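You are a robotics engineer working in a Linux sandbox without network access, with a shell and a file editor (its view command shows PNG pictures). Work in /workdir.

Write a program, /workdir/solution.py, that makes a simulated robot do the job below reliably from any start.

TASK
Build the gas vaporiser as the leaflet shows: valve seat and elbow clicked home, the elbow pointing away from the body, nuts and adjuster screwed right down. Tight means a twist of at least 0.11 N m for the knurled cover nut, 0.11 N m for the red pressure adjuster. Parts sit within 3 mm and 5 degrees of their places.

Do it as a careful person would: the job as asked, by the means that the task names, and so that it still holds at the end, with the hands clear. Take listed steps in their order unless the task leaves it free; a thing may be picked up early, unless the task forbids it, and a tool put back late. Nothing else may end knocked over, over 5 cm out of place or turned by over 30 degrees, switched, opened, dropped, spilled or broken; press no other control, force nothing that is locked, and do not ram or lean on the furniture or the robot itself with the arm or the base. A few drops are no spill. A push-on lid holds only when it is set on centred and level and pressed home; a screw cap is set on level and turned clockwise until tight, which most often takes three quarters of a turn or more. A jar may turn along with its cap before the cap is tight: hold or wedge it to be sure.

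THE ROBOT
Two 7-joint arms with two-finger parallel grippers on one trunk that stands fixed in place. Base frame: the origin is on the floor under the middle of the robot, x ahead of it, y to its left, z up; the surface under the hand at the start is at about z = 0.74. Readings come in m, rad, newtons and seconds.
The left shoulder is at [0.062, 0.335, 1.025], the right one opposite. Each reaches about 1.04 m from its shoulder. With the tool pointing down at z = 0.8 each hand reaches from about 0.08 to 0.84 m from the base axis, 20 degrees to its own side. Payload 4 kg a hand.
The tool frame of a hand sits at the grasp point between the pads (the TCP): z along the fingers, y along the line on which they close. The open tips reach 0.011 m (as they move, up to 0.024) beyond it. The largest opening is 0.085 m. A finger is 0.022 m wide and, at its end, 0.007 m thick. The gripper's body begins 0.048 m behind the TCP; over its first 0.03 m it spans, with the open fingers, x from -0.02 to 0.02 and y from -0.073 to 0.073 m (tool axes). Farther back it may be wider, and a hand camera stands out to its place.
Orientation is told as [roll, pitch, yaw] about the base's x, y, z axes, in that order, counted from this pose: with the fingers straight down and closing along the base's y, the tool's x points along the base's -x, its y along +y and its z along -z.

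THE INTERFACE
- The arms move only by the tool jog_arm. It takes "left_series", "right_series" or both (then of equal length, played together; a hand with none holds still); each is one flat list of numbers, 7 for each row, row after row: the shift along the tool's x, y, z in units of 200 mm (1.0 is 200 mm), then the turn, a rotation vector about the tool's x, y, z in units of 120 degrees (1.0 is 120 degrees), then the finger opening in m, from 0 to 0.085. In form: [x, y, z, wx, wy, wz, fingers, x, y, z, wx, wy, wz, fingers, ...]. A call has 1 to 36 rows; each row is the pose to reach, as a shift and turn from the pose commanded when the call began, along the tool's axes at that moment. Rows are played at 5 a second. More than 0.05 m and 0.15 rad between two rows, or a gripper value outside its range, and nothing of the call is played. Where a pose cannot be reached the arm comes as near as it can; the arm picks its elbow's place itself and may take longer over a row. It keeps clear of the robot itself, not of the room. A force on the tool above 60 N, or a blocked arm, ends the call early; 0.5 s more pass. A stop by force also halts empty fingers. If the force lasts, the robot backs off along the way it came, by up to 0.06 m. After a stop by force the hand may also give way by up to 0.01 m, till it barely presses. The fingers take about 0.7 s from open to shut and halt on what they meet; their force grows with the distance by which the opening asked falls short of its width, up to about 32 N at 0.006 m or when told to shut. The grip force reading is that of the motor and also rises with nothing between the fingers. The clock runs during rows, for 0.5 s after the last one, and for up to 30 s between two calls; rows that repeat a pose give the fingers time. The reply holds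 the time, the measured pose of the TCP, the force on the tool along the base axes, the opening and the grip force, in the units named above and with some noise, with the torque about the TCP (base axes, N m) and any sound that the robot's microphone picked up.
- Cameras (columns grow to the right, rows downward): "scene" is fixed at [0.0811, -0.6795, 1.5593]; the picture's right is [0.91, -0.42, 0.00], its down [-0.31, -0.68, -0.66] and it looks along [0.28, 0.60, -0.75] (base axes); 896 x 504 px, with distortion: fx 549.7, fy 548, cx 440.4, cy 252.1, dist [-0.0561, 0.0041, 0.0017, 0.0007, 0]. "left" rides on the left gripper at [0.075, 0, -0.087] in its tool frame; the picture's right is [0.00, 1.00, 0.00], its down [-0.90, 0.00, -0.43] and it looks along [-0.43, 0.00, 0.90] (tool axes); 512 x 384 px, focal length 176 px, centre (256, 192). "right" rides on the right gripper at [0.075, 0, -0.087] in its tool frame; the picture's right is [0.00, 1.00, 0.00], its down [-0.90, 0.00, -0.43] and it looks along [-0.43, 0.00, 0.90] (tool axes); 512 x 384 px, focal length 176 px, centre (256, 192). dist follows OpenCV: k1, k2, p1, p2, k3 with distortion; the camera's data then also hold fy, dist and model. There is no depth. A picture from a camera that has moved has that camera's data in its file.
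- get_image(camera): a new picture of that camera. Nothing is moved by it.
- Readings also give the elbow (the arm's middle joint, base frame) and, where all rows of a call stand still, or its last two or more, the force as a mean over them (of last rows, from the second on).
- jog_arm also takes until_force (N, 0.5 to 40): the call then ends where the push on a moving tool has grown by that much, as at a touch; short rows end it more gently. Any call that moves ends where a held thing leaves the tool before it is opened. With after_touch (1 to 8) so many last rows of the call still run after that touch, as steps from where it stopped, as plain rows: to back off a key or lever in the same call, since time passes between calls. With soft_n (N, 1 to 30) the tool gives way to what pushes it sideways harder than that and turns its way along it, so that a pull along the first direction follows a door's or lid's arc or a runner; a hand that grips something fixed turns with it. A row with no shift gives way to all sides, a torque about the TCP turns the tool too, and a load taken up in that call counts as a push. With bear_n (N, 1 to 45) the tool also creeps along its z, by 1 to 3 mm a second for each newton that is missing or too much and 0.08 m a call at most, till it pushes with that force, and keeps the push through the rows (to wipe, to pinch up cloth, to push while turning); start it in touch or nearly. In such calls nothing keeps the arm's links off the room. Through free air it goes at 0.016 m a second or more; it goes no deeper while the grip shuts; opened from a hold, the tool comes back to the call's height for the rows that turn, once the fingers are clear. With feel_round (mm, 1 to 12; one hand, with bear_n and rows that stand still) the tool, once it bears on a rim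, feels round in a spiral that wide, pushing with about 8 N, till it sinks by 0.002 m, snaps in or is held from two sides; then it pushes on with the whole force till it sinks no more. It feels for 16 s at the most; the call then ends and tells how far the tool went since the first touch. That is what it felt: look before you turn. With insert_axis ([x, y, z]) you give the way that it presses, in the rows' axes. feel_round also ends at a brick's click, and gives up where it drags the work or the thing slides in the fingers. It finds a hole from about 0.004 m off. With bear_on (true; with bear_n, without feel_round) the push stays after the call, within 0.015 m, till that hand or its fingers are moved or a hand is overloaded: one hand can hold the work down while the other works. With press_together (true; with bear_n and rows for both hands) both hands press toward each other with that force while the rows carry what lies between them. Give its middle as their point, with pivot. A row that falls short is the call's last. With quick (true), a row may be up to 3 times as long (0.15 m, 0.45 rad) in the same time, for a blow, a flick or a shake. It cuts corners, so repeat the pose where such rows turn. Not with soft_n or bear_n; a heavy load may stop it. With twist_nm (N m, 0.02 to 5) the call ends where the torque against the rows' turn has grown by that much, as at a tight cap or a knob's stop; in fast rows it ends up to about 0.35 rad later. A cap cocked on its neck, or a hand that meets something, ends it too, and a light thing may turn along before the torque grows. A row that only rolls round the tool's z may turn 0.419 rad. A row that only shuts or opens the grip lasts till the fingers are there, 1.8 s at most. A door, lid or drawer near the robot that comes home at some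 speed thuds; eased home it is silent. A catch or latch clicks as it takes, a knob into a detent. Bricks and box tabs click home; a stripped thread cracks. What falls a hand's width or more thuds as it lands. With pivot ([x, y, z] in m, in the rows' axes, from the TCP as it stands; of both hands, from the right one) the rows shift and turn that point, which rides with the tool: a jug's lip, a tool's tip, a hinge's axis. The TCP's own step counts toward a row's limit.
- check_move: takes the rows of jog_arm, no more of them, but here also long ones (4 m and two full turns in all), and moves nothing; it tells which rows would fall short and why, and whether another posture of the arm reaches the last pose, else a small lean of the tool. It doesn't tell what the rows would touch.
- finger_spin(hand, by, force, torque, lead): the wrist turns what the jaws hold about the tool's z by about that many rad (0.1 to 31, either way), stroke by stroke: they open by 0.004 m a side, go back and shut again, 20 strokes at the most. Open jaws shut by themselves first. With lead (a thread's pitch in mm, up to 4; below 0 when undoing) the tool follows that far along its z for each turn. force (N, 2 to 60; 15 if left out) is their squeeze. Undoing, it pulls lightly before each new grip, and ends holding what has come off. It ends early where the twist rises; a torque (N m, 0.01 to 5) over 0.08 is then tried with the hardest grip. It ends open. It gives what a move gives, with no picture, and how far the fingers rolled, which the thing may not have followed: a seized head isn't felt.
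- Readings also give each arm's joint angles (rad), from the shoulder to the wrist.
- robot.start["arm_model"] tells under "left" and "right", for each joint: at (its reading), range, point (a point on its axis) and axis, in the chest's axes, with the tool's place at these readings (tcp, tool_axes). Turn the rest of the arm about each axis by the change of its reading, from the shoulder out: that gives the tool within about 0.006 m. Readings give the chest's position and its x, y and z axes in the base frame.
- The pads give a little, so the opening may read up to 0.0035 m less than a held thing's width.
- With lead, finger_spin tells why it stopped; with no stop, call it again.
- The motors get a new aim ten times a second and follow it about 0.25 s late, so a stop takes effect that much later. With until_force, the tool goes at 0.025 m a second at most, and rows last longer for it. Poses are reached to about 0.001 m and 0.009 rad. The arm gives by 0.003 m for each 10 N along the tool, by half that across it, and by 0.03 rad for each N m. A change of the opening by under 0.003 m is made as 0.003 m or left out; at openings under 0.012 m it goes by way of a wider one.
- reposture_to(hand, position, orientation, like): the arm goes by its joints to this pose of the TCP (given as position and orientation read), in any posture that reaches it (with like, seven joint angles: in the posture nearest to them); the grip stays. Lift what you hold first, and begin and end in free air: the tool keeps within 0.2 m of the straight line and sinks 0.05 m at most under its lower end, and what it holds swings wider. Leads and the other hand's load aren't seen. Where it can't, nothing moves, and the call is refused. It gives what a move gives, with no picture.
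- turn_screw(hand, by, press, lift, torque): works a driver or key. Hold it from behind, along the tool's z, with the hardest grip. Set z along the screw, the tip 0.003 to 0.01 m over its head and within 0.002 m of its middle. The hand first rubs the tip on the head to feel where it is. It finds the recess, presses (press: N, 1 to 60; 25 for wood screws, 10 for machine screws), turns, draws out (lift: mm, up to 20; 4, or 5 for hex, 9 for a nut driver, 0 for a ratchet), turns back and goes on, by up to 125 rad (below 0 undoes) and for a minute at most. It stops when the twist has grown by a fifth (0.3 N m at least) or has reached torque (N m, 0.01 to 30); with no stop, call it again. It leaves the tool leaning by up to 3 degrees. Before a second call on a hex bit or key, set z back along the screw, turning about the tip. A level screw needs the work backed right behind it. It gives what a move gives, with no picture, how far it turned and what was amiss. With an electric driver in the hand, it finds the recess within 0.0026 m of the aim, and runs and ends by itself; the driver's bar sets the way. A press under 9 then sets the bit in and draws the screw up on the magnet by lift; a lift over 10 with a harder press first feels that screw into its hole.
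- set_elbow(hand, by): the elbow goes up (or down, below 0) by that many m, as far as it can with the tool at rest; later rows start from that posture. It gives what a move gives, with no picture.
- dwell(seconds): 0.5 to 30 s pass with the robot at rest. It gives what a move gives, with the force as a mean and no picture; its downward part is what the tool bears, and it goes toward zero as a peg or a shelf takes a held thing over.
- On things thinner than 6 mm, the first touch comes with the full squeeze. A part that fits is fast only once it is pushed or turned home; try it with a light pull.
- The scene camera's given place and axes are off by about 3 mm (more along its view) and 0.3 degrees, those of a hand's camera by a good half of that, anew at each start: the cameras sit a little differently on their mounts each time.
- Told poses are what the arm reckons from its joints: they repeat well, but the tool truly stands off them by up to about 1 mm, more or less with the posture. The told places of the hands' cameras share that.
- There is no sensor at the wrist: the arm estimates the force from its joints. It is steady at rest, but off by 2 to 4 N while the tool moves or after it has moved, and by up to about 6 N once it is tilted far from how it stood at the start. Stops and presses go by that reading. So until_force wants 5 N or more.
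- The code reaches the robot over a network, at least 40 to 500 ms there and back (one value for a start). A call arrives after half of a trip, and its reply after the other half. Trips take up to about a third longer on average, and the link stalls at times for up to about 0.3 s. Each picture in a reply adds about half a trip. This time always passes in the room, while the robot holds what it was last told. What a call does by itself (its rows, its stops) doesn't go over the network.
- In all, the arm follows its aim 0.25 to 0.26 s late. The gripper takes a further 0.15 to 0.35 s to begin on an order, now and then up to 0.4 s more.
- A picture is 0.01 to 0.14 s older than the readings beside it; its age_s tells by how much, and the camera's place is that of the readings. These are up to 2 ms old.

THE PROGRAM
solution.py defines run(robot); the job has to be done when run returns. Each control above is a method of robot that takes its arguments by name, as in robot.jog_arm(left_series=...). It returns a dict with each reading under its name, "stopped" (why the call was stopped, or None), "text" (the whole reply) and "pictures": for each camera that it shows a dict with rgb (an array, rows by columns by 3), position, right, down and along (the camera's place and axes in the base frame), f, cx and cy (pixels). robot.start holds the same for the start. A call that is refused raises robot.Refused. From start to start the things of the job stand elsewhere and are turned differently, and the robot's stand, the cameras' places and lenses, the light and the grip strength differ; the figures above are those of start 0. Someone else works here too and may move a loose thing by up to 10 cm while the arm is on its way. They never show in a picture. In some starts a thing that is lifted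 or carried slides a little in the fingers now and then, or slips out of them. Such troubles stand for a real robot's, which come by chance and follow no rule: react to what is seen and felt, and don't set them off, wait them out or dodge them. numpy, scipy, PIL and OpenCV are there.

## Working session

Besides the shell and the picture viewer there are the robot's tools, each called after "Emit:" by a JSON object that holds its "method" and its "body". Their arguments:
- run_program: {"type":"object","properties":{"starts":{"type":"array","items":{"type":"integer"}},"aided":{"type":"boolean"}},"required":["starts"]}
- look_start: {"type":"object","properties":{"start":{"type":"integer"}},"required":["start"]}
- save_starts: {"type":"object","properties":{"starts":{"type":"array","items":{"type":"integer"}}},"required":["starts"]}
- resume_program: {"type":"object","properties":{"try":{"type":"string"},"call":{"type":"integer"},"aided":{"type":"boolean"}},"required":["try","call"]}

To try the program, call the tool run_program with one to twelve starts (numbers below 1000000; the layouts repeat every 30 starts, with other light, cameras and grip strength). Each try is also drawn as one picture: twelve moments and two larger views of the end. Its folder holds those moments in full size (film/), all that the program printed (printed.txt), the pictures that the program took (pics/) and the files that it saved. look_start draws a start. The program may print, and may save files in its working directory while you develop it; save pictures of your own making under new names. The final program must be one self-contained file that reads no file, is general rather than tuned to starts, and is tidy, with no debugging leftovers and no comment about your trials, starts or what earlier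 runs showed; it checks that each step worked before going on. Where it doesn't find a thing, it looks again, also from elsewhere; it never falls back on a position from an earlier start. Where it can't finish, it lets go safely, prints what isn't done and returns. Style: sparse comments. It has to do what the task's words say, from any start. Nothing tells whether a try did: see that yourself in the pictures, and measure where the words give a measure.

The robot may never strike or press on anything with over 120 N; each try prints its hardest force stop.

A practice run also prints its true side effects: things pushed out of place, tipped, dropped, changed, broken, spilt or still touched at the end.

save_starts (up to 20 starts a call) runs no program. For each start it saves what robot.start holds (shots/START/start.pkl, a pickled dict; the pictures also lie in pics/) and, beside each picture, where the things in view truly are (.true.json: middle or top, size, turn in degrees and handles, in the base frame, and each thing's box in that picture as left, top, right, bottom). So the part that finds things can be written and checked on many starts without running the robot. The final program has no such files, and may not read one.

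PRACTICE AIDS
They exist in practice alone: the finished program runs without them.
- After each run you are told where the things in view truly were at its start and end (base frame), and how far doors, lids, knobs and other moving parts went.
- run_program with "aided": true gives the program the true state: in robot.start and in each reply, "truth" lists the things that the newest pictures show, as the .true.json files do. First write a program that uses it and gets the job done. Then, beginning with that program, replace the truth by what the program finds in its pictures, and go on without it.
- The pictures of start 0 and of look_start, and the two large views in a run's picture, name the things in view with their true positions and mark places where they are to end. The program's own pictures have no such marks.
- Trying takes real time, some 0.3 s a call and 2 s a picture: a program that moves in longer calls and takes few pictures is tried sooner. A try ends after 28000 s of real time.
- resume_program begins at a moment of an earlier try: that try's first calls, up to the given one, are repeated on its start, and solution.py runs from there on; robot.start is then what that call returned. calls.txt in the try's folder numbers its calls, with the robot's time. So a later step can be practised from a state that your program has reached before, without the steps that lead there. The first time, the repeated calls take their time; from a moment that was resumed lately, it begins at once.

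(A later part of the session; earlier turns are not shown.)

```bash
cd /workdir; for s in 0 3; do echo "#### $s"; cut -c1-200 runs/015_start$s/log.txt | head -75; done
```

```text
#### 0
survey 34.8 (array([ 0.491, -0.023]), 178) (array([ 0.606, -0.134]), np.float64(0.21)) ['nut 0.81', 'nut 0.67', 'cover 0.85', 'nut 0.72', 'elbow 0.62', 'juster 0.60', 'nut 0.78', 'e seat 0.23', 'filte
    body v7 d(-0.8 1.8 -1.5) -0.3 s0.83
cal right (-2.1 0.9 -1.1) [0.11 0.12 0.08] 0.83 (488.8 -21.3)
    body v11 d(2.4 -1.1 1.9) 0.2 s0.88
cal left (1.6 0.9 1.9) [ 0.2  -0.06 -0.05] 0.89 (489.3 -21.3)
== 81.9 filter
  inspect left filter upright [0.462 0.239] s0.90 v15 err(-0.1 1.1) tilt0
    hand v16 (4.0 0.0 38.6) d(0.6 -0.2) s0.72
    body v17 d(0.7 0.0 0.3) 0.1 s0.90
    hand v17 (4.0 -0.2 38.6) d(-0.9 -0.5) s0.75
    hand v18 (4.0 -0.2 38.6) d(-0.8 -0.0) s0.70
    foot (14.6 28.5 16.6) True
      113.7 jog_arm 8  the left tool went since the first touch: [0.0007, 0.0005, -0.0064] / stopped in row 8 (left hand): it sank and bears again, or is held from two sides; the commanded pose | 
    foot (14.6 28.4 10.2) None
    foot (14.5 28.4 10.4) None
    body v19 d(-3.6 0.2 -0.0) 0.3 s0.78
  sits True v19 d(0.3 -0.1) 0.0 s0.65 truth (13.6 28.3) foot 10 tilt 0 yaw -98
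== 118.4 valve seat
  inspect left valve seat upright [0.543 0.191] s0.80 v20 err(-0.7 0.4) tilt0
    hand v21 (0.5 0.0 33.0) d(-0.1 -0.0) s0.63
    body v22 d(0.5 -0.6 0.4) 0.0 s0.88
    hand v22 (0.5 -0.0 33.0) d(-1.2 0.2) s0.70
    hand v23 (0.5 -0.0 33.0) d(-1.5 0.1) s0.69
    foot (-25.4 -0.3 23.7) True
      151.3 jog_arm 8  the left tool went since the first touch: [-0.0011, -0.0021, -0.0051] / stopped in row 8 (left hand): it sank and bears again, or is held from two sides; the commanded po | 
    foot (-24.7 1.7 18.4) None
    foot (-24.6 1.8 18.5) None
    body v24 d(1.0 0.0 0.5) -0.3 s0.86
    hand v24 (0.5 -0.0 33.0) d(-1.5 0.1) s0.70
    hand v25 (0.5 -0.0 33.0) d(-1.7 -0.1) s0.74
    foot (-26.0 0.0 23.7) True
      182.3 jog_arm 8  the left tool went since the first touch: [-0.0018, -0.0007, -0.0066] | 
    foot (-24.1 1.2 16.9) None
    foot (-23.1 -1.6 16.8) None
    body v26 d(0.5 3.9 0.4) 1.8 s0.86
    hand v26 (0.5 -0.0 33.0) d(-4.3 0.0) s0.73
the valve seat has slid in the fingers
  set_down
== 203.1 valve seat
  inspect left valve seat upright [0.461 0.221] s0.64 v28 err(0.2 0.6) tilt0
    hand v29 (0.1 0.0 33.0) d(0.1 0.1) s0.82
    body v30 d(-0.5 -0.3 0.5) -0.2 s0.94
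    hand v30 (0.1 0.1 33.0) d(-0.9 0.3) s0.76
    hand v31 (0.1 0.1 33.0) d(-0.6 0.1) s0.68
    foot (-25.8 0.2 16.2) True
      251.3 jog_arm 8  the left tool went since the first touch: [0.0043, 0.0028, -0.0001] | 
    foot (-29.9 -2.2 11.9) None
    foot (-30.0 -2.1 12.2) None
      265.6 jog_arm 32  heard: snap | 
    body v32 d(6.7 2.1 0.3) -1.4 s0.81
  sits True v32 d(0.1 -0.4) 0.0 s0.73 truth (-26.5 0.3) foot 11 tilt 0 yaw -171
== 269.1 rocker
  inspect left rocker upright [0.517 0.137] s0.59 v33 err(0.0 0.1) tilt0
    hand v34 (-13.4 0.0 26.3) d(-0.0 0.0) s0.70
      282.7 jog_arm   stopped in row 4 (left hand): the held thing left the tool; the commanded pose is now the measured one | 
the rocker slipped out of the fingers
== 285.7 rocker
  inspect left None v38 for rocker upright [0.501 0.084] s0.48 v37 err(0.3 -1.1) tilt0
  inspect left None v42 for rocker upright [0.501 0.084] s0.47 v41 err(-0.0 -0.9) tilt0
  inspect left None v46 for rocker upright [0.501 0.084] s0.46 v45 err(-0.2 -1.2) tilt0
  inspect left None v50 for rocker upright [0.501 0.084] s0.45 v49 err(-0.1 -1.0) tilt0
  inspect left None v54 for rocker upright [0.501 0.084] s0.48 v53 err(-0.2 -1.2) tilt0
  inspect left None v58 for rocker upright [0.501 0.084] s0.48 v57 err(0.2 -1.4) tilt0
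  inspect left None v62 for rocker upright [0.501 0.084] s0.43 v61 err(-0.1 -1.0) tilt0
  inspect left None v66 for rocker upright [0.501 0.084] s0.39 v65 err(0.3 -1.1) tilt0
  inspect left None v70 for rocker upright [0.501 0.084] s0.45 v69 err(0.2 -1.0) tilt0
  inspect left None v74 for rocker upright [0.501 0.084] s0.45 v73 err(-0.0 -1.2) tilt0
  inspect left None v78 for rocker upright [0.501 0.084] s0.46 v77 err(-0.1 -1.3) tilt0
  inspect left None v82 for rocker upright [0.501 0.084] s0.46 v81 err(-0.0 -1.2) tilt0
  inspect left None v86 for rocker upright [0.501 0.084] s0.45 v85 err(-0.2 -1.3) tilt0
  inspect left None v90 for rocker upright [0.501 0.084] s0.48 v89 err(-0.1 -1.3) tilt0
the rocker could not be taken
== 450.1 rocker
  inspect left None v94 for rocker upright [0.501 0.084] s0.46 v93 err(0.1 -1.0) tilt0
  inspect left None v98 for rocker upright [0.501 0.084] s0.47 v97 err(-0.0 -1.3) tilt0
#### 3
survey 24.0 (array([0.501, 0.043]), -92) (array([0.704, 0.049]), np.float64(0.21)) ['nut 0.81', 'elbow 0.68', 'nut 0.77', 'cover 0.94', 'nut 0.77', 'nut 0.84', 'filter 0.31', 'juster 0.56', 'phragm 0.
    body v7 d(0.1 -0.1 -1.4) 0.1 s0.95
cal right (1.6 0.0 -2.0) [0.19 0.06 0.03] 0.94 (502.7 44.1)
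    body v11 d(-1.9 -1.2 1.6) -0.1 s0.97
cal left (-1.0 0.1 2.3) [-0.05  0.04  0.04] 0.92 (501.6 44.1)
== 71.7 filter
  inspect left filter upright [0.608 0.237] s0.75 v15 err(-1.2 -0.3) tilt0
    hand v16 (4.6 0.0 38.5) d(-0.0 0.3) s0.80
      85.9 jog_arm   stopped in row 3 (left hand): the held thing left the tool; the commanded pose is now the measured one | 
the filter slipped out of the fingers
== 88.6 filter
  inspect left None v17 for filter upright [ 0.477 -0.026] s0.31 v4 err(-69.9 -179.9) tilt90
  inspect left filter lying [0.546 0.151] s0.46 v19 err(-1.5 -3.4) tilt90
  turn_up
  set_down
  inspect left filter upright [0.546 0.159] s0.89 v21 err(-1.2 -0.4) tilt0
    hand v22 (3.6 0.0 38.0) d(0.7 1.0) s0.72
    body v23 d(0.2 0.2 0.1) -0.1 s0.96
    hand v23 (3.6 1.0 38.0) d(0.6 -0.9) s0.55
    hand v24 (3.6 1.0 38.0) d(0.7 -0.1) s0.66
    foot (14.3 29.8 24.7) True
      171.3 jog_arm 8  the left tool went since the first touch: [-0.0009, 0.0041, -0.0062] / stopped in row 8 (left hand): it sank and bears again, or is held from two sides; the commanded pos | 
    foot (10.4 28.6 18.7) None
    foot (10.3 28.8 19.6) None
    body v25 d(4.4 -0.4 -0.1) -3.6 s0.97
    hand v25 (3.6 1.0 38.0) d(1.2 -0.6) s0.59
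    hand v26 (3.6 1.0 38.0) d(1.1 -0.9) s0.67
    foot (14.3 29.8 24.6) True
      199.2 jog_arm 8  the left tool went since the first touch: [-0.0011, 0.0051, -0.0066] / stopped in row 8 (left hand): it sank and bears again, or is held from two sides; the commanded pos | 
    foot (9.6 28.3 18.2) None
    foot (9.7 28.3 18.2) None
    body v27 d(4.4 -0.9 0.1) -4.3 s0.96
    hand v27 (3.6 1.0 38.0) d(1.0 -0.3) s0.63
    hand v28 (3.6 1.0 38.0) d(1.3 -1.3) s0.68
the filter has slid in the fingers
  set_down
== 218.3 filter
  inspect left filter upright [0.546 0.159] s0.95 v30 err(-1.5 -0.3) tilt0
    hand v31 (3.6 0.0 38.2) d(0.6 1.2) s0.89
    body v32 d(0.2 0.0 0.2) -0.0 s0.97
    hand v32 (3.6 1.2 38.2) d(0.9 -0.6) s0.72
    hand v33 (3.6 1.2 38.2) d(0.9 -0.7) s0.63
    foot (14.4 30.2 24.4) True
      259.7 jog_arm 8  the left tool went since the first touch: [-0.0038, -0.0059, -0.0057] / stopped in row 8 (left hand): it sank and bears again, or is held from two sides; the commanded po | 
    foot (21.3 27.3 19.1) None
    foot (21.4 27.1 19.1) None
    body v34 d(6.0 -1.9 0.1) -2.5 s0.96
    hand v34 (3.6 1.2 38.2) d(1.6 -0.6) s0.73
    hand v35 (3.6 1.2 38.2) d(1.4 -1.2) s0.74
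the filter has slid in the fingers
  set_down
== 279.7 filter
  inspect left filter upright [0.545 0.159] s0.93 v37 err(-1.7 -0.0) tilt0
    hand v38 (4.1 0.0 38.4) d(-0.3 -0.3) s0.77
    body v39 d(0.1 -0.0 0.2) 0.0 s0.96
    hand v39 (4.1 -0.3 38.4) d(1.1 0.8) s0.72
    hand v40 (4.1 -0.3 38.4) d(0.8 1.5) s0.65
    foot (14.2 30.3 24.3) True
      320.1 jog_arm 8  the left tool went since the first touch: [-0.0062, -0.0066, -0.0058] / stopped in row 8 (left hand): it sank and bears again, or is held from two sides; the commanded po | 
    foot (22.8 25.5 18.8) None
    foot (22.9 25.6 18.8) None
    body v41 d(4.2 -1.1 0.1) -4.2 s0.96
    hand v41 (4.1 -0.3 38.4) d(1.2 0.9) s0.65
    hand v42 (4.1 -0.3 38.4) d(1.3 1.1) s0.62
    foot (13.3 30.5 24.3) True
      357.8 jog_arm 8  the left tool went since the first touch: [-0.0023, -0.0001, -0.0016] | 
    foot (14.8 28.6 22.7) None
    foot (13.9 27.4 22.6) None
    body v43 d(3.9 -1.8 0.2) -4.2 s0.97
    hand v43 (4.1 -0.3 38.4) d(1.5 0.5) s0.60
    hand v44 (4.1 -0.3 38.4) d(1.8 1.4) s0.53
the filter has slid in the fingers
  set_down
== 377.8 filter
  inspect left filter upright [0.545 0.16 ] s0.92 v46 err(-1.1 -0.3) tilt0
```

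```bash
cd /workdir; awk '$2>118 && $2<215' runs/015_start0/trace.txt | sed -e 's/jog_arm//' -e 's/the commanded pose is now the measured one//' -e 's/q\[[^]]*\]//' | cut -c1-260 | head -70
```

```text
54 118.4 filter  {} left [0.4748, -0.0447, 0.8283] [0.014, 0.016, 1.564] F[0.4, -0.3, 1.4] w0.0203  | 
56 119.6 valve_seat  {} left [0.4749, -0.0444, 0.8326] [0.014, 0.016, 1.564] F[0.7, -0.9, 1.0] w0.0203  | 
57 124.6 valve_seat  {} left [0.507, 0.1277, 0.8153] [0.0, 0.0, -2.091] F[-0.2, -0.4, 2.4] w0.0325  | 
59 126.2 valve_seat  {} left [0.5072, 0.1272, 0.8255] [0.002, 0.0, -2.093] F[0.0, -0.4, 1.4] w0.0325  | 
60 127.3 valve_seat  {} left [0.5428, 0.1906, 0.8251] [0.0, -0.004, -2.094] F[-0.1, -0.7, 0.3] w0.0325  | 
61 130.2 valve_seat  {'until_force': 8} left [0.5432, 0.191, 0.7727] [-0.002, 0.0, -2.092] F[1.1, -1.8, 0.7] w0.0325  | 
62 131.4 valve_seat  {} left [0.5432, 0.1909, 0.773] [0.0, 0.0, -2.092] F[1.1, -1.7, 1.0] w0.0161  | 
63 132.4 valve_seat  {} left [0.5436, 0.1913, 0.7934] [0.0, 0.0, -2.092] F[0.7, -0.7, -0.3] w0.0161  |  || inhand (0.8 -0.0 25.4) tilt 1 z [0.76, 0.777]
65 133.7 valve_seat  {} left [0.5431, 0.1909, 0.8244] [-0.002, 0.0, -2.094] F[1.8, 0.5, -0.2] w0.0161  |  || inhand (0.0 -0.1 25.4) tilt 1 z [0.791, 0.808]
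66 138.8 valve_seat  {} left [0.5088, 0.0571, 0.8414] [0.0, -0.001, 1.408] F[0.2, -1.3, 1.7] w0.0161  |  || inhand (-0.9 -0.1 24.4) tilt 1 z [0.808, 0.825]
67 139.8 valve_seat  {} left [0.5074, 0.0508, 0.8432] [-0.002, 0.002, 1.288] F[-1.0, -1.4, 0.9] w0.0161  |  || inhand (-0.4 -0.5 25.2) tilt 1 z [0.81, 0.826]
69 141.6 valve_seat  {} left [0.5122, -0.022, 0.841] [0.004, -0.003, 1.026] F[0.1, 0.0, 2.8] w0.0161  |  || inhand (-1.2 -0.3 25.0) tilt 1 z [0.808, 0.824]
71 144.4 valve_seat  {'until_force': 7} left [0.513, -0.0219, 0.7969] [0.002, -0.003, 1.026] F[0.1, -0.8, 3.3] w0.0161  |  || inhand (-1.2 -0.4 24.9) tilt 1 z [0.764, 0.78]
72 145.6 valve_seat  {} left [0.5129, -0.0218, 0.7967] [-0.005, -0.005, 1.021] F[-2.6, 1.6, 11.7] w0.0161  |  || inhand (-1.1 -0.4 24.7) tilt 1 z [0.764, 0.78]
73 146.8 valve_seat  {'until_force': 7} left [0.5125, -0.0217, 0.7967] [0.002, -0.003, 1.017] F[-0.9, 0.0, 2.8] w0.0161  | stopped in row 3 (left hand): the force on the tool changed by as much as was asked; the commanded pose now lies on the row's line, as fa
74 151.3 valve_seat  {'bear_n': 8, 'feel_round': 3} left [0.5117, -0.0238, 0.7914] [0.002, -0.005, 1.019] F[1.7, -1.4, 2.2] w0.0161  | the left tool went since the first touch: [-0.0011, -0.0021, -0.0051] / stopped in row 8 (left hand): it sank and bears again
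75 153.5 valve_seat  {'bear_n': 1} left [0.5117, -0.0238, 0.7915] [0.002, -0.003, 1.019] F[1.1, -1.2, 1.3] w0.0161  |  || inhand (-0.8 0.1 24.5) tilt 1 z [0.758, 0.775]
76 155.2 valve_seat  {} left [0.5118, -0.0239, 0.8414] [0.002, -0.004, 1.018] F[0.1, 0.1, 1.8] w0.0161  |  || inhand (-1.3 -0.6 25.4) tilt 1 z [0.808, 0.825]
77 156.6 valve_seat  {} left [0.5081, 0.0499, 0.8427] [0.0, -0.002, 1.286] F[0.3, -0.4, 0.6] w0.0161  |  || inhand (-1.3 -0.6 24.7) tilt 1 z [0.81, 0.826]
79 158.3 valve_seat  {} left [0.5135, -0.0225, 0.8412] [-0.005, 0.0, 1.018] F[-0.9, 0.0, 1.2] w0.0161  |  || inhand (-0.7 -0.0 25.2) tilt 1 z [0.808, 0.824]
81 161.1 valve_seat  {'until_force': 7} left [0.5141, -0.0215, 0.7968] [0.002, 0.002, 1.018] F[0.0, -0.5, 2.3] w0.0161  |  || inhand (-0.9 -0.6 24.8) tilt 1 z [0.764, 0.78]
82 162.4 valve_seat  {} left [0.5138, -0.0218, 0.7965] [-0.002, 0.0, 1.019] F[-2.5, 1.3, 8.2] w0.0161  |  || inhand (-1.3 -0.6 24.5) tilt 1 z [0.763, 0.78]
83 163.6 valve_seat  {} left [0.5138, -0.022, 0.7966] [-0.006, -0.002, 1.019] F[-4.9, 3.2, 13.9] w0.0161  |  || inhand (-0.6 -0.9 25.6) tilt 1 z [0.763, 0.78]
84 165.0 valve_seat  {'until_force': 7} left [0.514, -0.0221, 0.7967] [-0.002, -0.002, 1.021] F[-0.4, -0.5, 2.6] w0.0161  | stopped in row 4 (left hand): the force on the tool changed by as much as was asked; the commanded pose now lies on the row's line, as f
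85 182.3 valve_seat  {'bear_n': 8, 'feel_round': 3} left [0.5123, -0.023, 0.7899] [0.0, 0.005, 1.023] F[0.0, -2.2, 10.1] w0.0148  | the left tool went since the first touch: [-0.0018, -0.0007, -0.0066] || inhand (-0.5 -0.6 23.9) tilt 7 z [0.757, 0.775]
86 184.6 valve_seat  {'bear_n': 1} left [0.5114, -0.0204, 0.7898] [0.003, 0.002, 1.014] F[1.4, -2.1, 1.3] w0.0148  |  || inhand (-0.7 -0.4 23.8) tilt 7 z [0.757, 0.775]
87 186.4 valve_seat  {} left [0.5118, -0.0205, 0.842] [0.003, 0.002, 1.014] F[0.2, -0.4, 1.7] w0.0148  |  || inhand (-0.6 0.0 24.0) tilt 7 z [0.809, 0.827]
88 187.8 valve_seat  {} left [0.5095, 0.0498, 0.8438] [0.002, -0.004, 1.278] F[1.2, -0.5, 1.3] w0.0148  |  || inhand (-1.2 -0.2 21.8) tilt 6 z [0.813, 0.831]
90 193.2 valve_seat  {} left [0.5419, 0.1842, 0.8259] [0.0, 0.004, -2.224] F[-1.2, -0.1, 1.7] w0.0148  |  || inhand (0.6 -0.4 21.9) tilt 7 z [0.795, 0.814]
91 194.1 valve_seat  {} left [0.5436, 0.1909, 0.8251] [0.0, 0.002, -2.093] F[0.6, -1.5, 2.0] w0.0148  |  || inhand (-0.3 -0.6 21.1) tilt 7 z [0.794, 0.813]
92 195.1 valve_seat  {} left [0.5434, 0.1907, 0.7937] [0.0, 0.003, -2.094] F[-0.1, -0.8, 0.9] w0.0148  |  || inhand (-0.0 -0.5 21.7) tilt 7 z [0.763, 0.781]
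93 198.3 valve_seat  {'until_force': 6} left [0.543, 0.1907, 0.7699] [0.0, 0.003, -2.094] F[1.1, 0.0, 3.0] w0.0148  |  || inhand (0.2 -0.1 20.9) tilt 7 z [0.739, 0.758]
94 199.8 valve_seat  {} left [0.543, 0.1908, 0.7689] [0.0, 0.003, -2.094] F[1.4, -0.3, 1.7] w0.0289  | 
95 201.0 valve_seat  {} left [0.5438, 0.1905, 0.8191] [0.0, 0.003, -2.094] F[0.7, -1.4, 1.8] w0.0289  | 
96 201.8 valve_seat  {} left [0.5437, 0.1908, 0.8254] [0.0, 0.003, -2.094] F[1.2, -1.6, 1.9] w0.0289  | 
97 203.1 valve_seat  {} left [0.5053, 0.126, 0.8228] [-0.002, 0.003, -2.093] F[0.5, -0.6, 1.9] w0.0289  | 
99 204.9 valve_seat  {} left [0.5061, 0.126, 0.8253] [-0.002, 0.002, -2.093] F[0.0, -1.1, 1.5] w0.0289  | 
100 206.8 valve_seat  {} left [0.3952, 0.1825, 0.8157] [0.004, -0.004, -2.614] F[0.7, -0.8, 1.6] w0.032  | 
102 209.5 valve_seat  {} left [0.3958, 0.1825, 0.825] [0.005, -0.004, -2.613] F[-0.2, -1.1, 0.6] w0.032  | 
103 210.6 valve_seat  {} left [0.4615, 0.2212, 0.8254] [0.0, 0.0, -2.621] F[-0.4, -1.1, 1.7] w0.032  | 
104 213.4 valve_seat  {'until_force': 8} left [0.461, 0.2206, 0.7729] [-0.002, 0.001, -2.619] F[-0.9, -0.5, 2.4] w0.032  | 
105 214.7 valve_seat  {} left [0.461, 0.2206, 0.773] [-0.002, 0.004, -2.62] F[-0.9, -0.6, 2.4] w0.0148  | 
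```

```bash
cd /workdir; for s in 6 11; do echo "#### $s"; cut -c1-170 runs/015_start$s/log.txt | head -130; done
```

```text
#### 6
survey 24.4 (array([0.544, 0.162]), -84) (array([0.699, 0.167]), np.float64(0.22)) ['elbow 0.58', 'nut 0.76', 'cover 0.73', 'nut 0.70', 'nut 0.85', 'nut 0.76', 'phragm 0.
    body v7 d(1.7 -0.9 2.7) 0.1 s0.97
cal right (-1.6 -0.5 2.8) [0.11 0.   0.03] 0.93 (544.2 160.5)
    body v11 d(-0.2 -0.3 3.1) 0.1 s0.98
cal left (-0.5 -0.0 3.5) [ 0.17 -0.19 -0.08] 0.97 (545.0 161.1)
== 72.9 filter
  inspect left filter upright [0.469 0.55 ] s0.95 v15 err(-0.8 1.0) tilt0
    hand v16 (4.5 0.0 37.9) d(0.2 -0.5) s0.79
    body v17 d(0.2 0.4 -0.1) -0.0 s0.98
    hand v17 (4.5 -0.5 37.9) d(-0.4 -0.3) s0.96
    hand v18 (4.5 -0.5 37.9) d(-1.3 1.9) s0.65
the filter has slid in the fingers
  set_down
the filter slipped out of the fingers
== 103.7 filter
  inspect left filter upright [0.468 0.549] s0.91 v20 err(-0.3 0.8) tilt0
    hand v21 (3.2 0.0 37.9) d(0.3 -0.4) s0.83
    body v22 d(-0.0 -0.4 -0.2) -0.1 s0.97
    hand v22 (3.2 -0.4 37.9) d(0.3 0.3) s0.90
    hand v23 (3.2 -0.4 37.9) d(0.2 0.6) s0.87
    foot (13.8 28.0 9.7) False
    body v24 d(0.0 0.1 -0.0) 0.0 s0.98
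    hand v24 (3.2 -0.4 37.9) d(0.4 -0.0) s0.86
    hand v25 (3.2 -0.4 37.9) d(-0.0 0.4) s0.86
    foot (13.7 28.1 9.9) False
    body v26 d(-0.5 0.0 -0.2) -0.0 s0.98
    hand v26 (3.2 -0.4 37.9) d(0.5 0.5) s0.85
    hand v27 (3.2 -0.4 37.9) d(0.2 0.2) s0.84
    foot (14.2 28.3 10.0) False
the filter does not go in
  set_down
== 185.4 filter
  inspect left filter upright [0.469 0.549] s0.92 v29 err(-0.4 0.3) tilt0
    hand v30 (3.9 0.0 38.3) d(-0.0 -0.8) s0.86
    body v31 d(0.1 0.1 -0.1) 0.1 s0.98
    hand v31 (3.9 -0.8 38.3) d(-0.5 0.6) s0.90
    hand v32 (3.9 -0.8 38.3) d(0.1 1.0) s0.75
    foot (14.2 28.3 10.0) True
    body v33 d(0.0 0.2 0.4) 0.1 s0.92
  sits True v33 d(-0.3 -0.5) 0.0 s0.64 truth (15.4 27.8) foot 10 tilt 0 yaw -76
== 214.2 valve seat
  inspect left valve seat upright [0.561 0.306] s0.69 v34 err(-1.2 0.8) tilt0
    hand v35 (-0.1 0.0 32.6) d(0.4 -0.1) s0.83
    body v36 d(-0.1 0.1 0.0) -0.0 s0.96
    hand v36 (-0.1 -0.1 32.6) d(0.7 0.9) s0.91
    hand v37 (-0.1 -0.1 32.6) d(0.7 0.3) s0.84
    foot (-26.1 0.3 22.0) True
      251.1 jog_arm 8  the left tool went since the first touch: [0.0, 0.0038, -0.0052] / stopped in row 8 (left hand): it sank and bears again, or is held from two sides
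    foot (-30.9 0.4 12.2) None
    foot (-30.8 0.8 12.2) None
      266.4 jog_arm 32  heard: snap | 
    body v38 d(-2.9 9.0 -0.1) -4.9 s0.84
  sits True v38 d(-0.1 -0.3) 0.0 s0.88 truth (-25.4 0.5) foot 11 tilt 0 yaw 69
== 270.2 rocker
  inspect left rocker upright [0.495 0.313] s0.58 v39 err(-0.4 0.6) tilt0
    hand v40 (-13.2 0.0 26.5) d(0.5 -0.2) s0.77
    body v41 d(0.2 0.4 -0.0) -0.1 s0.93
    hand v41 (-13.2 -0.2 26.5) d(1.1 0.6) s0.89
    hand v42 (-13.2 -0.2 26.5) d(1.2 -0.9) s0.84
    foot (-4.6 0.1 27.0) False
    body v43 d(0.0 0.2 -0.0) 0.0 s0.91
    hand v43 (-13.2 -0.2 26.5) d(1.2 0.8) s0.89
    hand v44 (-13.2 -0.2 26.5) d(1.8 0.3) s0.74
the rocker has slid in the fingers
  set_down
== 326.0 rocker
  inspect left rocker upright [0.495 0.313] s0.58 v46 err(-0.4 0.6) tilt0
    hand v47 (-13.5 0.0 26.6) d(0.2 0.0) s0.88
    body v48 d(0.1 -0.2 -0.1) -0.0 s0.93
    hand v48 (-13.5 0.0 26.6) d(0.8 0.3) s0.98
    hand v49 (-13.5 0.0 26.6) d(1.3 0.2) s0.93
    foot (-4.9 0.5 27.1) False
    body v50 d(-0.5 -0.6 -0.2) 0.1 s0.92
    hand v50 (-13.5 0.0 26.6) d(0.4 0.1) s0.98
    hand v51 (-13.5 0.0 26.6) d(0.9 0.1) s0.89
    foot (-5.4 0.2 26.8) False
    body v52 d(0.1 0.8 0.1) -0.0 s0.93
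    hand v52 (-13.5 0.0 26.6) d(0.7 0.2) s0.98
    hand v53 (-13.5 0.0 26.6) d(0.6 0.0) s0.91
    foot (-4.7 -0.0 27.0) False
the rocker does not go in
  set_down
== 400.4 rocker
  inspect left rocker upright [0.494 0.313] s0.57 v55 err(-0.9 0.9) tilt0
    hand v56 (-13.6 0.0 26.4) d(0.4 0.1) s0.89
    body v57 d(-0.2 -0.2 0.3) 0.0 s0.92
    hand v57 (-13.6 0.1 26.4) d(1.1 -0.2) s0.82
    hand v58 (-13.6 0.1 26.4) d(1.3 0.1) s0.86
    foot (-4.4 0.2 27.0) False
    body v59 d(0.0 0.1 0.2) 0.0 s0.93
    hand v59 (-13.6 0.1 26.4) d(1.5 -0.1) s0.83
    hand v60 (-13.6 0.1 26.4) d(1.4 -0.2) s0.81
    foot (-4.3 0.1 26.8) False
    body v61 d(-0.2 -0.4 -0.1) 0.1 s0.94
    hand v61 (-13.6 0.1 26.4) d(1.0 -0.2) s0.80
    hand v62 (-13.6 0.1 26.4) d(1.8 0.1) s0.85
    foot (-4.6 0.1 27.3) False
the rocker does not go in
  set_down
== 479.0 rocker
  inspect left rocker upright [0.494 0.313] s0.59 v64 err(-1.2 0.3) tilt0
    hand v65 (-13.3 0.0 26.6) d(0.7 -0.3) s0.74
    body v66 d(0.1 0.3 -0.1) -0.1 s0.94
    hand v66 (-13.3 -0.3 26.6) d(1.0 0.2) s0.80
    hand v67 (-13.3 -0.3 26.6) d(1.9 0.1) s0.79
the rocker has slid in the fingers
  set_down
== 512.7 rocker
  inspect left rocker upright [0.494 0.314] s0.56 v69 err(-0.3 0.6) tilt0
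    hand v70 (-13.7 0.0 26.3) d(1.2 -0.1) s0.93
    body v71 d(0.4 0.2 0.2) 0.0 s0.93
    hand v71 (-13.7 -0.1 26.3) d(1.0 0.9) s1.00
    hand v72 (-13.7 -0.1 26.3) d(1.2 0.2) s0.92
    foot (-4.4 0.1 27.1) False
    body v73 d(-0.2 -0.2 0.1) 0.0 s0.94
    hand v73 (-13.7 -0.1 26.3) d(1.1 0.3) s1.00
    hand v74 (-13.7 -0.1 26.3) d(1.9 0.2) s0.93
the rocker has slid in the fingers
  set_down
== 563.9 rocker
  inspect left rocker upright [0.494 0.313] s0.56 v76 err(-1.0 0.3) tilt0
    hand v77 (-13.7 0.0 26.5) d(1.0 -0.1) s0.91
      578.4 jog_arm   stopped in row 4 (left hand): the held thing left the tool; the commanded pose is now the measured one | 
the rocker slipped out of the fingers
== 581.0 rocker
  inspect left rocker upright [0.492 0.313] s0.54 v79 err(-0.7 0.9) tilt0
    hand v80 (-13.6 0.0 26.9) d(0.4 -0.4) s0.89
    body v81 d(-0.1 0.3 -0.0) 0.2 s0.95
    hand v81 (-13.6 -0.4 26.9) d(1.0 0.6) s0.96
    hand v82 (-13.6 -0.4 26.9) d(0.7 0.5) s0.93
#### 11
survey 24.7 (array([ 0.549, -0.033]), -59) (array([ 0.806, -0.065]), np.float64(0.21)) ['cover 0.86', 'elbow 0.58', 'juster 0.54', 'nut 0.61', 'filter 0.22', 'nut 0.71', 
    body v7 d(0.2 -0.1 -2.1) 0.1 s0.95
cal right (0.8 1.3 -1.8) [ 0.17 -0.12 -0.06] 0.89 (549.8 -33.1)
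    body v11 d(-0.5 0.4 2.1) 0.2 s0.97
cal left (-1.2 -0.6 2.3) [-0.02 -0.03 -0.  ] 0.92 (550.4 -32.1)
== 68.2 filter
  inspect left filter upright [0.751 0.204] s0.88 v15 err(0.9 0.5) tilt0
    hand v16 (4.1 0.0 37.9) d(-0.0 -0.1) s0.79
    body v17 d(-0.3 0.2 -0.1) 0.1 s0.96
    hand v17 (4.1 -0.1 37.9) d(0.2 0.2) s0.85
    hand v18 (4.1 -0.1 37.9) d(-0.2 0.1) s0.72
    foot (14.0 28.0 18.5) True
      95.9 jog_arm 8  the left tool went since the first touch: [-0.0007, 0.0012, -0.0067] / stopped in row 8 (left hand): it sank and bears again, or is held from two si
    foot (14.0 27.8 10.3) None
    foot (14.2 27.9 13.6) None
    body v19 d(0.1 0.1 -0.1) 0.0 s0.95
    hand v19 (4.1 -0.1 37.9) d(0.1 0.5) s0.92
    hand v20 (4.1 -0.1 37.9) d(0.5 -0.4) s0.78
    foot (13.7 27.4 17.2) True
      119.9 jog_arm 8  the left tool went since the first touch: [-0.0047, 0.0013, -0.0067] / stopped in row 8 (left hand): it sank and bears again, or is held from two s
    foot (11.0 24.7 10.5) None
    foot (11.1 25.0 12.1) None
    body v21 d(-2.1 -1.4 0.0) 1.5 s0.91
  sits True v21 d(-0.3 -0.1) 0.0 s0.68 truth (13.5 26.8) foot 10 tilt 0 yaw -120
== 124.9 valve seat
  inspect left valve seat upright [0.711 0.125] s0.77 v22 err(0.7 0.2) tilt0
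    hand v23 (0.1 0.0 32.7) d(0.3 0.3) s0.58
    body v24 d(0.4 0.1 -0.2) 0.1 s0.95
    hand v24 (0.1 0.3 32.7) d(0.1 -0.8) s0.80
    hand v25 (0.1 0.3 32.7) d(-0.1 -1.0) s0.81
    foot (-25.8 -0.4 16.2) True
      169.1 jog_arm 8  the left tool went since the first touch: [0.0035, 0.0028, 0.0] | 
    foot (-26.1 3.9 11.8) None
    foot (-26.9 4.6 12.3) None
      183.6 jog_arm 32  heard: snap | 
    body v26 d(2.0 4.7 -0.1) -4.1 s0.90
  sits True v26 d(0.0 -0.3) 0.0 s0.77 truth (-25.8 0.0) foot 11 tilt 0 yaw -147
== 187.1 rocker
  inspect right rocker upright [0.462 0.206] s0.58 v27 err(0.1 -0.8) tilt0
    hand v28 (-13.5 0.0 26.5) d(0.5 0.6) s0.87
    body v29 d(-0.5 -1.3 -0.2) -0.2 s0.92
    hand v29 (-13.5 0.6 26.5) d(0.6 -1.0) s0.99
    hand v30 (-13.5 0.6 26.5) d(1.1 -0.8) s0.84
    foot (-4.8 1.0 27.1) False
    body v31 d(-0.7 -0.6 -0.4) 0.2 s0.90
    hand v31 (-13.5 0.6 26.5) d(1.1 -0.7) s0.98
    hand v32 (-13.5 0.6 26.5) d(0.9 -0.7) s0.91
    foot (-4.7 0.2 27.3) False
    body v33 d(-1.2 -0.4 -0.2) 0.3 s0.89
    hand v33 (-13.5 0.6 26.5) d(1.0 -0.8) s0.98
    hand v34 (-13.5 0.6 26.5) d(1.3 -0.7) s0.97
    foot (-4.5 0.5 27.0) False
the rocker does not go in
  set_down
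== 270.6 rocker
  inspect right rocker upright [0.462 0.207] s0.57 v36 err(-0.1 -0.5) tilt0
    hand v37 (-13.3 0.0 26.5) d(0.8 0.5) s0.80
    body v38 d(-1.2 -0.9 -0.0) 0.3 s0.91
    hand v38 (-13.3 0.5 26.5) d(1.3 -0.7) s0.94
    hand v39 (-13.3 0.5 26.5) d(1.2 -0.6) s0.90
    foot (-4.9 0.3 27.2) False
    body v40 d(-0.0 -0.1 -0.2) 0.1 s0.88
    hand v40 (-13.3 0.5 26.5) d(1.3 -0.6) s0.97
    hand v41 (-13.3 0.5 26.5) d(2.2 -0.6) s0.83
the rocker has slid in the fingers
  set_down
== 321.9 rocker
  inspect right rocker upright [0.462 0.207] s0.57 v43 err(0.2 -0.8) tilt0
    hand v44 (-13.8 0.0 26.9) d(0.9 -0.3) s0.92
    body v45 d(-0.4 -0.3 -0.1) -0.0 s0.92
    hand v45 (-13.8 -0.3 26.9) d(1.6 -0.7) s0.96
    hand v46 (-13.8 -0.3 26.9) d(2.2 0.1) s0.80
the rocker has slid in the fingers
  set_down
== 354.9 rocker
  inspect right rocker upright [0.462 0.207] s0.58 v48 err(0.2 -0.5) tilt0
    hand v49 (-13.0 0.0 27.0) d(0.6 -0.1) s0.78
    body v50 d(0.5 0.3 -0.3) -0.0 s0.90
    hand v50 (-13.0 -0.1 27.0) d(1.1 -0.4) s0.76
    hand v51 (-13.0 -0.1 27.0) d(1.5 -0.6) s0.77
    foot (-4.4 0.8 30.3) True
      402.4 jog_arm 8  the right tool went since the first touch: [-0.0003, -0.0005, -0.0021] | 
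    foot (-4.4 1.1 27.8) None
    foot (-3.3 -1.3 27.7) None
    body v52 d(0.0 -1.8 -0.2) 1.4 s0.88
  sits True v52 d(-1.1 0.7) -0.7 s0.96 truth (-5.6 -0.0) foot 27 tilt 0 yaw -0
== 407.1 diaphragm
  inspect left diaphragm upright [0.755 0.32 ] s0.96 v53 err(1.2 0.0) tilt0
    hand v54 (-0.2 0.0 29.8) d(-0.1 -0.3) s0.90
    body v55 d(0.8 1.1 -0.2) 0.2 s0.87
    hand v55 (-0.2 -0.3 29.8) d(-0.8 -0.2) s0.84
    hand v56 (-0.2 -0.3 29.8) d(1.0 -0.3) s0.37
    foot (0.1 -0.2 46.0) True
      452.8 jog_arm 8  the left tool went since the first touch: [-0.0015, 0.0008, -0.0029] | 
    foot (-0.9 -0.9 42.9) None
    foot (-3.6 1.4 43.3) None
    body v57 d(-0.6 5.4 -0.1) -2.7 s0.92
    hand v57 (-0.2 -0.3 29.8) d(-0.1 -0.6) s0.58
    hand v58 (-0.2 -0.3 29.8) d(0.2 0.1) s0.57
    foot (0.9 -0.5 44.9) True
      481.5 jog_arm 8  the left tool went since the first touch: [-0.0007, 0.0013, -0.0039] | 
    foot (-0.9 -0.9 40.7) None
    foot (-2.2 0.6 41.4) None
    body v59 d(-0.4 2.6 -0.0) -3.0 s0.91
  sits True v59 d(0.8 -0.0) 0.0 s0.84 truth (-0.8 -0.3) foot 39 tilt 0 yaw 133
== 487.0 spring
  inspect left spring upright [0.738 0.011] s0.48 v60 err(0.7 1.2) tilt0
  relocate
  set_down
  inspect left spring upright [0.626 0.076] s0.48 v62 err(0.7 1.4) tilt0
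    hand v63 (0.2 0.0 37.7) d(-0.6 0.1) s0.71
    body v64 d(0.0 0.6 0.0) 0.1 s0.95
    hand v64 (0.2 0.1 37.7) d(-0.4 -0.6) s0.75
    hand v65 (0.2 0.1 37.7) d(-0.9 -0.2) s0.68
    foot (0.3 0.1 41.8) False
    body v66 d(-0.0 0.1 0.2) -0.0 s0.96
    hand v66 (0.2 0.1 37.7) d(-0.6 -0.7) s0.75
    hand v67 (0.2 0.1 37.7) d(-1.4 -0.1) s0.73
    foot (0.7 0.3 42.0) False
    body v68 d(-0.0 -0.0 -0.0) 0.0 s0.94
    hand v68 (0.2 0.1 37.7) d(-0.7 -0.5) s0.78
    hand v69 (0.2 0.1 37.7) d(0.2 -2.7) s0.55
the spring has slid in the fingers
  set_down
== 567.2 spring
  inspect left spring upright [0.626 0.078] s0.47 v71 err(0.8 1.8) tilt0
    hand v72 (-0.3 0.0 37.2) d(-1.2 -0.3) s0.82
    body v73 d(-0.0 -0.0 -0.1) -0.0 s0.93
    hand v73 (-0.3 -0.3 37.2) d(-0.8 0.2) s0.66
    hand v74 (-0.3 -0.3 37.2) d(-3.6 -3.5) s0.51
```

```bash
cd /workdir; for s in 0 3 6 11; do echo "## $s"; grep -B4 "left the tool" runs/015_start$s/trace.txt | sed -e 's/the commanded pose is now the measured one//' -e 's/q\[[^]]*\]//' -e 's/stopped in//' | cut -c1-210; done; tail -60 runs/015_start6/log.txt | cut -c1-170 | grep -v "hand v\|body v" ; tail -12 runs/015_start11/log.txt | cut -c1-200; tail -22 runs/015_start3/log.txt | cut -c1-170
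```

```text
## 0
133 275.7 rocker jog_arm {} left [0.516, 0.124, 0.8248] [-0.002, -0.004, 1.492] F[0.5, 0.8, 2.3] w0.0281  | 
134 278.7 rocker jog_arm {'until_force': 8} left [0.5152, 0.1239, 0.7659] [0.0, -0.002, 1.482] F[0.9, -1.9, 3.3] w0.0281  | 
135 280.0 rocker jog_arm {} left [0.5154, 0.1238, 0.7663] [0.0, -0.002, 1.484] F[0.8, -1.8, 3.5] w0.012  | 
136 281.0 rocker jog_arm {} left [0.5156, 0.123, 0.7868] [-0.002, 0.0, 1.484] F[-1.1, -0.9, 2.3] w0.012  |  || inhand (-13.1 -0.2 20.8) tilt 0 z [0.76, 0.772]
138 282.7 rocker jog_arm {} left [0.5153, 0.1236, 0.8652] [-0.002, 0.0, 1.484] F[1.0, -1.7, 1.1] w0.0  |  row 4 (left hand): the held thing left the tool;  || inhand (39.7 11.1 120.2) tilt 0 z [0.74, 0.751]
## 3
38 80.1 filter jog_arm {'until_force': 8} left [0.6036, 0.2347, 0.7782] [-0.002, 0.0, -2.618] F[-1.2, 0.3, 0.8] w0.0316  | 
39 81.6 filter jog_arm {} left [0.6036, 0.2348, 0.7785] [-0.002, 0.0, -2.618] F[-1.3, 0.1, 1.0] w0.0156  | 
40 82.8 filter jog_arm {} left [0.6039, 0.2352, 0.7985] [-0.002, 0.0, -2.618] F[0.3, 0.2, -0.2] w0.0156  |  || inhand (5.8 0.2 26.5) tilt 0 z [0.76, 0.783]
42 84.5 filter jog_arm {} left [0.604, 0.235, 0.8579] [-0.002, 0.0, -2.618] F[-0.5, -0.4, -1.4] w0.0156  |  || inhand (5.8 -0.0 26.9) tilt 0 z [0.819, 0.842]
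43 85.9 filter jog_arm {} left [0.5331, 0.1576, 0.8563] [-0.002, 0.0, -2.815] F[-1.0, -0.8, -0.1] w0.0  |  row 3 (left hand): the held thing left the tool;  || inhand (12.0 8.1 108.3) tilt 90 z [0.737, 0.759]
--
377 662.9 filter jog_arm {} left [0.5502, 0.0182, 0.8482] [-0.043, 0.004, 0.961] F[-0.1, 0.0, 0.3] w0.016  |  || inhand (4.0 -0.3 26.3) tilt 3 z [0.81, 0.834]
378 664.4 filter jog_arm {} left [0.5713, 0.0972, 0.8431] [0.002, -0.002, 0.961] F[0.2, 0.1, 0.5] w0.016  |  || inhand (4.0 0.0 26.1) tilt 0 z [0.805, 0.828]
380 665.7 filter jog_arm {} left [0.5726, 0.097, 0.8484] [0.0, -0.002, 0.961] F[0.0, -0.4, -0.4] w0.016  |  || inhand (4.0 0.4 26.4) tilt 0 z [0.811, 0.834]
381 667.1 filter jog_arm {} left [0.5529, 0.0148, 0.8487] [0.002, -0.003, 0.961] F[0.9, 0.8, -0.2] w0.016  |  || inhand (3.5 -0.1 26.7) tilt 0 z [0.811, 0.834]
383 669.6 filter jog_arm {} left [0.4435, 0.2644, 0.9312] [-0.003, 0.002, 1.288] F[0.2, 0.3, -0.3] w0.0  | heard: thud /  row 8 (left hand): the held thing left the tool;  || inhand (-13.2 -30.6 183.3) tilt 90 
## 6
351 570.6 rocker jog_arm {} left [0.5057, 0.3195, 0.8251] [-0.007, -0.007, -2.636] F[-2.2, 1.4, 1.6] w0.0289  | 
352 573.7 rocker jog_arm {'until_force': 8} left [0.5054, 0.3198, 0.766] [-0.007, -0.004, -2.635] F[0.6, 1.3, 3.2] w0.0289  | 
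353 575.3 rocker jog_arm {} left [0.5059, 0.3199, 0.7665] [-0.005, 0.003, -2.628] F[-0.6, 1.0, 2.3] w0.012  | 
354 576.4 rocker jog_arm {} left [0.5056, 0.32, 0.786] [-0.005, 0.003, -2.628] F[-0.6, 0.1, 0.2] w0.012  |  || inhand (-13.6 0.5 21.0) tilt 1 z [0.76, 0.771]
356 578.4 rocker jog_arm {} left [0.5052, 0.3201, 0.8649] [-0.005, 0.003, -2.628] F[-1.2, 1.9, 1.0] w0.0  |  row 4 (left hand): the held thing left the tool;  || inhand (-15.0 1.7 119.8) tilt 0 z [0.74, 0.751]
--
649 1033.9 nut jog_arm {} left [0.5721, -0.0196, 0.8241] [0.0, 0.0, 2.882] F[-2.3, 1.4, 2.3] w0.0364  | 
650 1037.0 nut jog_arm {'until_force': 8} left [0.5723, -0.0199, 0.7681] [0.0, 0.004, 2.882] F[-1.5, 1.3, 2.4] w0.0364  | 
651 1038.3 nut jog_arm {} left [0.5722, -0.0198, 0.7679] [0.0, 0.004, 2.882] F[-1.5, 1.3, 2.3] w0.0195  | 
652 1039.5 nut jog_arm {} left [0.5718, -0.0195, 0.7877] [0.0, 0.004, 2.882] F[-1.8, 1.9, -0.3] w0.0195  |  || inhand (0.2 0.4 21.7) tilt 0 z [0.76, 0.773]
654 1041.2 nut jog_arm {} left [0.5721, -0.0197, 0.8416] [0.0, 0.004, 2.882] F[-0.1, 0.6, 0.2] w0.0  |  row 3 (left hand): the held thing left the tool;  || inhand (5.1 9.2 94.6) tilt 0 z [0.74, 0.753]
--
716 1149.6 nut jog_arm {} left [0.5668, -0.0152, 0.8252] [0.003, 0.002, 1.567] F[-0.8, 0.6, 0.3] w0.0369  | 
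717 1152.1 nut jog_arm {} left [0.5584, -0.0958, 0.8255] [0.005, -0.52, 0.518] F[-2.4, 1.6, 1.0] w0.0369  | 
718 1155.2 nut jog_arm {'until_force': 8} left [0.5584, -0.0944, 0.7676] [0.0, -0.524, 0.525] F[-1.7, 1.2, 2.6] w0.0369  | 
719 1156.6 nut jog_arm {} left [0.5584, -0.0945, 0.7678] [0.0, -0.522, 0.525] F[-1.7, 1.2, 2.8] w0.0195  | 
720 1158.0 nut jog_arm {} left [0.5588, -0.0946, 0.7877] [0.0, -0.522, 0.525] F[-3.0, 0.3, 0.5] w0.0  |  row 2 (left hand): the held thing left the tool;  || inhand (11.1 -1.1 41.7) tilt 0 z [0.74, 0.753]
## 11
  inspect left nut lying [ 0.569 -0.025] s0.50 v150 err(-0.6 5.2) tilt90
  turn_up
  set_down
  inspect left nut inverted [ 0.568 -0.025] s0.57 v152 err(-0.0 0.1) tilt0
  turn_up
  set_down
  inspect left nut lying [ 0.568 -0.023] s0.75 v154 err(0.0 0.5) tilt90
  turn_up
  set_down
  inspect left nut inverted [ 0.569 -0.089] s0.53 v156 err(0.4 0.8) tilt0
  turn_up
  set_down
  inspect left nut inverted [ 0.57  -0.021] s0.50 v158 err(-0.3 -0.3) tilt0
  turn_up
  set_down
  inspect left nut lying [ 0.571 -0.019] s0.73 v160 err(0.3 1.0) tilt90
  turn_up
  set_down
  inspect left nut inverted [ 0.573 -0.017] s0.52 v162 err(0.5 0.5) tilt0
  turn_up
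  set_down
  inspect left nut lying [ 0.575 -0.015] s0.70 v164 err(0.9 -0.1) tilt90
  turn_up
  set_down
  inspect left nut inverted [ 0.578 -0.013] s0.49 v166 err(0.2 0.6) tilt0
  turn_up
  set_down
  inspect right the left arm does not reach its pose v167 for nut lying [ 0.574 -0.087] s0.82 v166 err(0.6 1.2) tilt90
the left arm does not reach its pose
== 1507.7 nut
  inspect right the left arm does not reach its pose v167 for nut lying [ 0.574 -0.087] s0.82 v166 err(0.6 1.2) tilt90
the left arm does not reach its pose
== 1510.5 nut
  inspect right the left arm does not reach its pose v167 for nut lying [ 0.574 -0.087] s0.82 v166 err(0.6 1.2) tilt90
the left arm does not reach its pose
== 1513.4 nut
  inspect right the left arm does not reach its pose v167 for nut lying [ 0.574 -0.087] s0.82 v166 err(0.6 1.2) tilt90
the left arm does not reach its pose
== 1516.2 nut
  inspect right the left arm does not reach its pose v167 for nut lying [ 0.574 -0.087] s0.82 v166 err(0.6 1.2) tilt90
the left arm does not reach its pose
== 1519.0 nut
  inspect right the left arm does not reach its pose v167 for nut lying [ 0.574 -0.087] s0.82 v166 err(0.6 1.2) tilt90
the left arm does not reach its pose
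Not done: nut, nut, nut, nut, adjuster, elbow (the left arm does not reach its pose)
Traceback (most recent call last):
  File "solution.py", line 1410, in run
    try: _run(Spy(robot))
         ~~~~^^^^^^^^^^^^
  File "solution.py", line 1328, in run
    job.travel(job.active, job.active.parking)
    ~~~~~~~~~~^^^^^^^^^^^^^^^^^^^^^^^^^^^^^^^^
  File "solution.py", line 953, in travel
    arm.go(*ends[1:], *[goal] * descend, opening=opening)
    ~~~~~~^^^^^^^^^^^^^^^^^^^^^^^^^^^^^^^^^^^^^^^^^^^^^^^
  File "solution.py", line 636, in go
    raise Setback(f'the {self.name} arm does not reach its pose')
<run_path>.Setback: the left arm does not reach its pose

END 1524.7 done 7 real 918
    hand v106 (-0.3 0.1 37.1) d(-0.2 0.3) s0.67
    hand v107 (-0.3 0.1 37.1) d(-0.2 0.7) s0.64
    foot (0.4 0.1 53.4) True
      799.1 jog_arm 8  the left tool went since the first touch: [0.0, 0.0006, -0.0109] / stopped in row 8 (left hand): it sank and bears again, or is held from two sides; the commanded pose is | 
    foot (0.5 0.4 42.7) None
    foot (0.4 0.3 45.5) None
    body v108 d(-0.2 -0.1 -0.1) -0.0 s0.98
    hand v108 (-0.3 0.1 37.1) d(-0.3 -0.7) s0.73
    hand v109 (-0.3 0.1 37.1) d(-1.2 -2.9) s0.62
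the spring has slid in the fingers
Not done: spring, spring seat, cover, nut, nut, nut, nut, adjuster, elbow (the spring has slid in the fingers)
END 810.5 done 4 real 552
the filter has slid in the fingers
Not done: filter, valve seat, rocker, diaphragm, spring, spring seat, cover, nut, nut, nut, nut, adjuster, elbow (the filter has slid in the fingers)
      669.6 jog_arm   heard: thud / stopped in row 8 (left hand): the held thing left the tool; the commanded pose is now the measured one | 
Traceback (most recent call last):
  File "solution.py", line 1410, in run
    try: _run(Spy(robot))
         ~~~~^^^^^^^^^^^^
  File "solution.py", line 1328, in run
    job.travel(job.active, job.active.parking)
    ~~~~~~~~~~^^^^^^^^^^^^^^^^^^^^^^^^^^^^^^^^
  File "solution.py", line 953, in travel
    arm.go(*ends[1:], *[goal] * descend, opening=opening)
    ~~~~~~^^^^^^^^^^^^^^^^^^^^^^^^^^^^^^^^^^^^^^^^^^^^^^^
  File "solution.py", line 629, in go
    stopped = self.move(*targets, **options)
  File "solution.py", line 612, in move
    stopped = self.play(poses[:n], opening, **options)
  File "solution.py", line 583, in play
    raise Dropped(f'the {self.hold.kind.name} slipped out of the fingers')
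<run_path>.Dropped: the filter slipped out of the fingers

END 669.6 done 0 real 447
```

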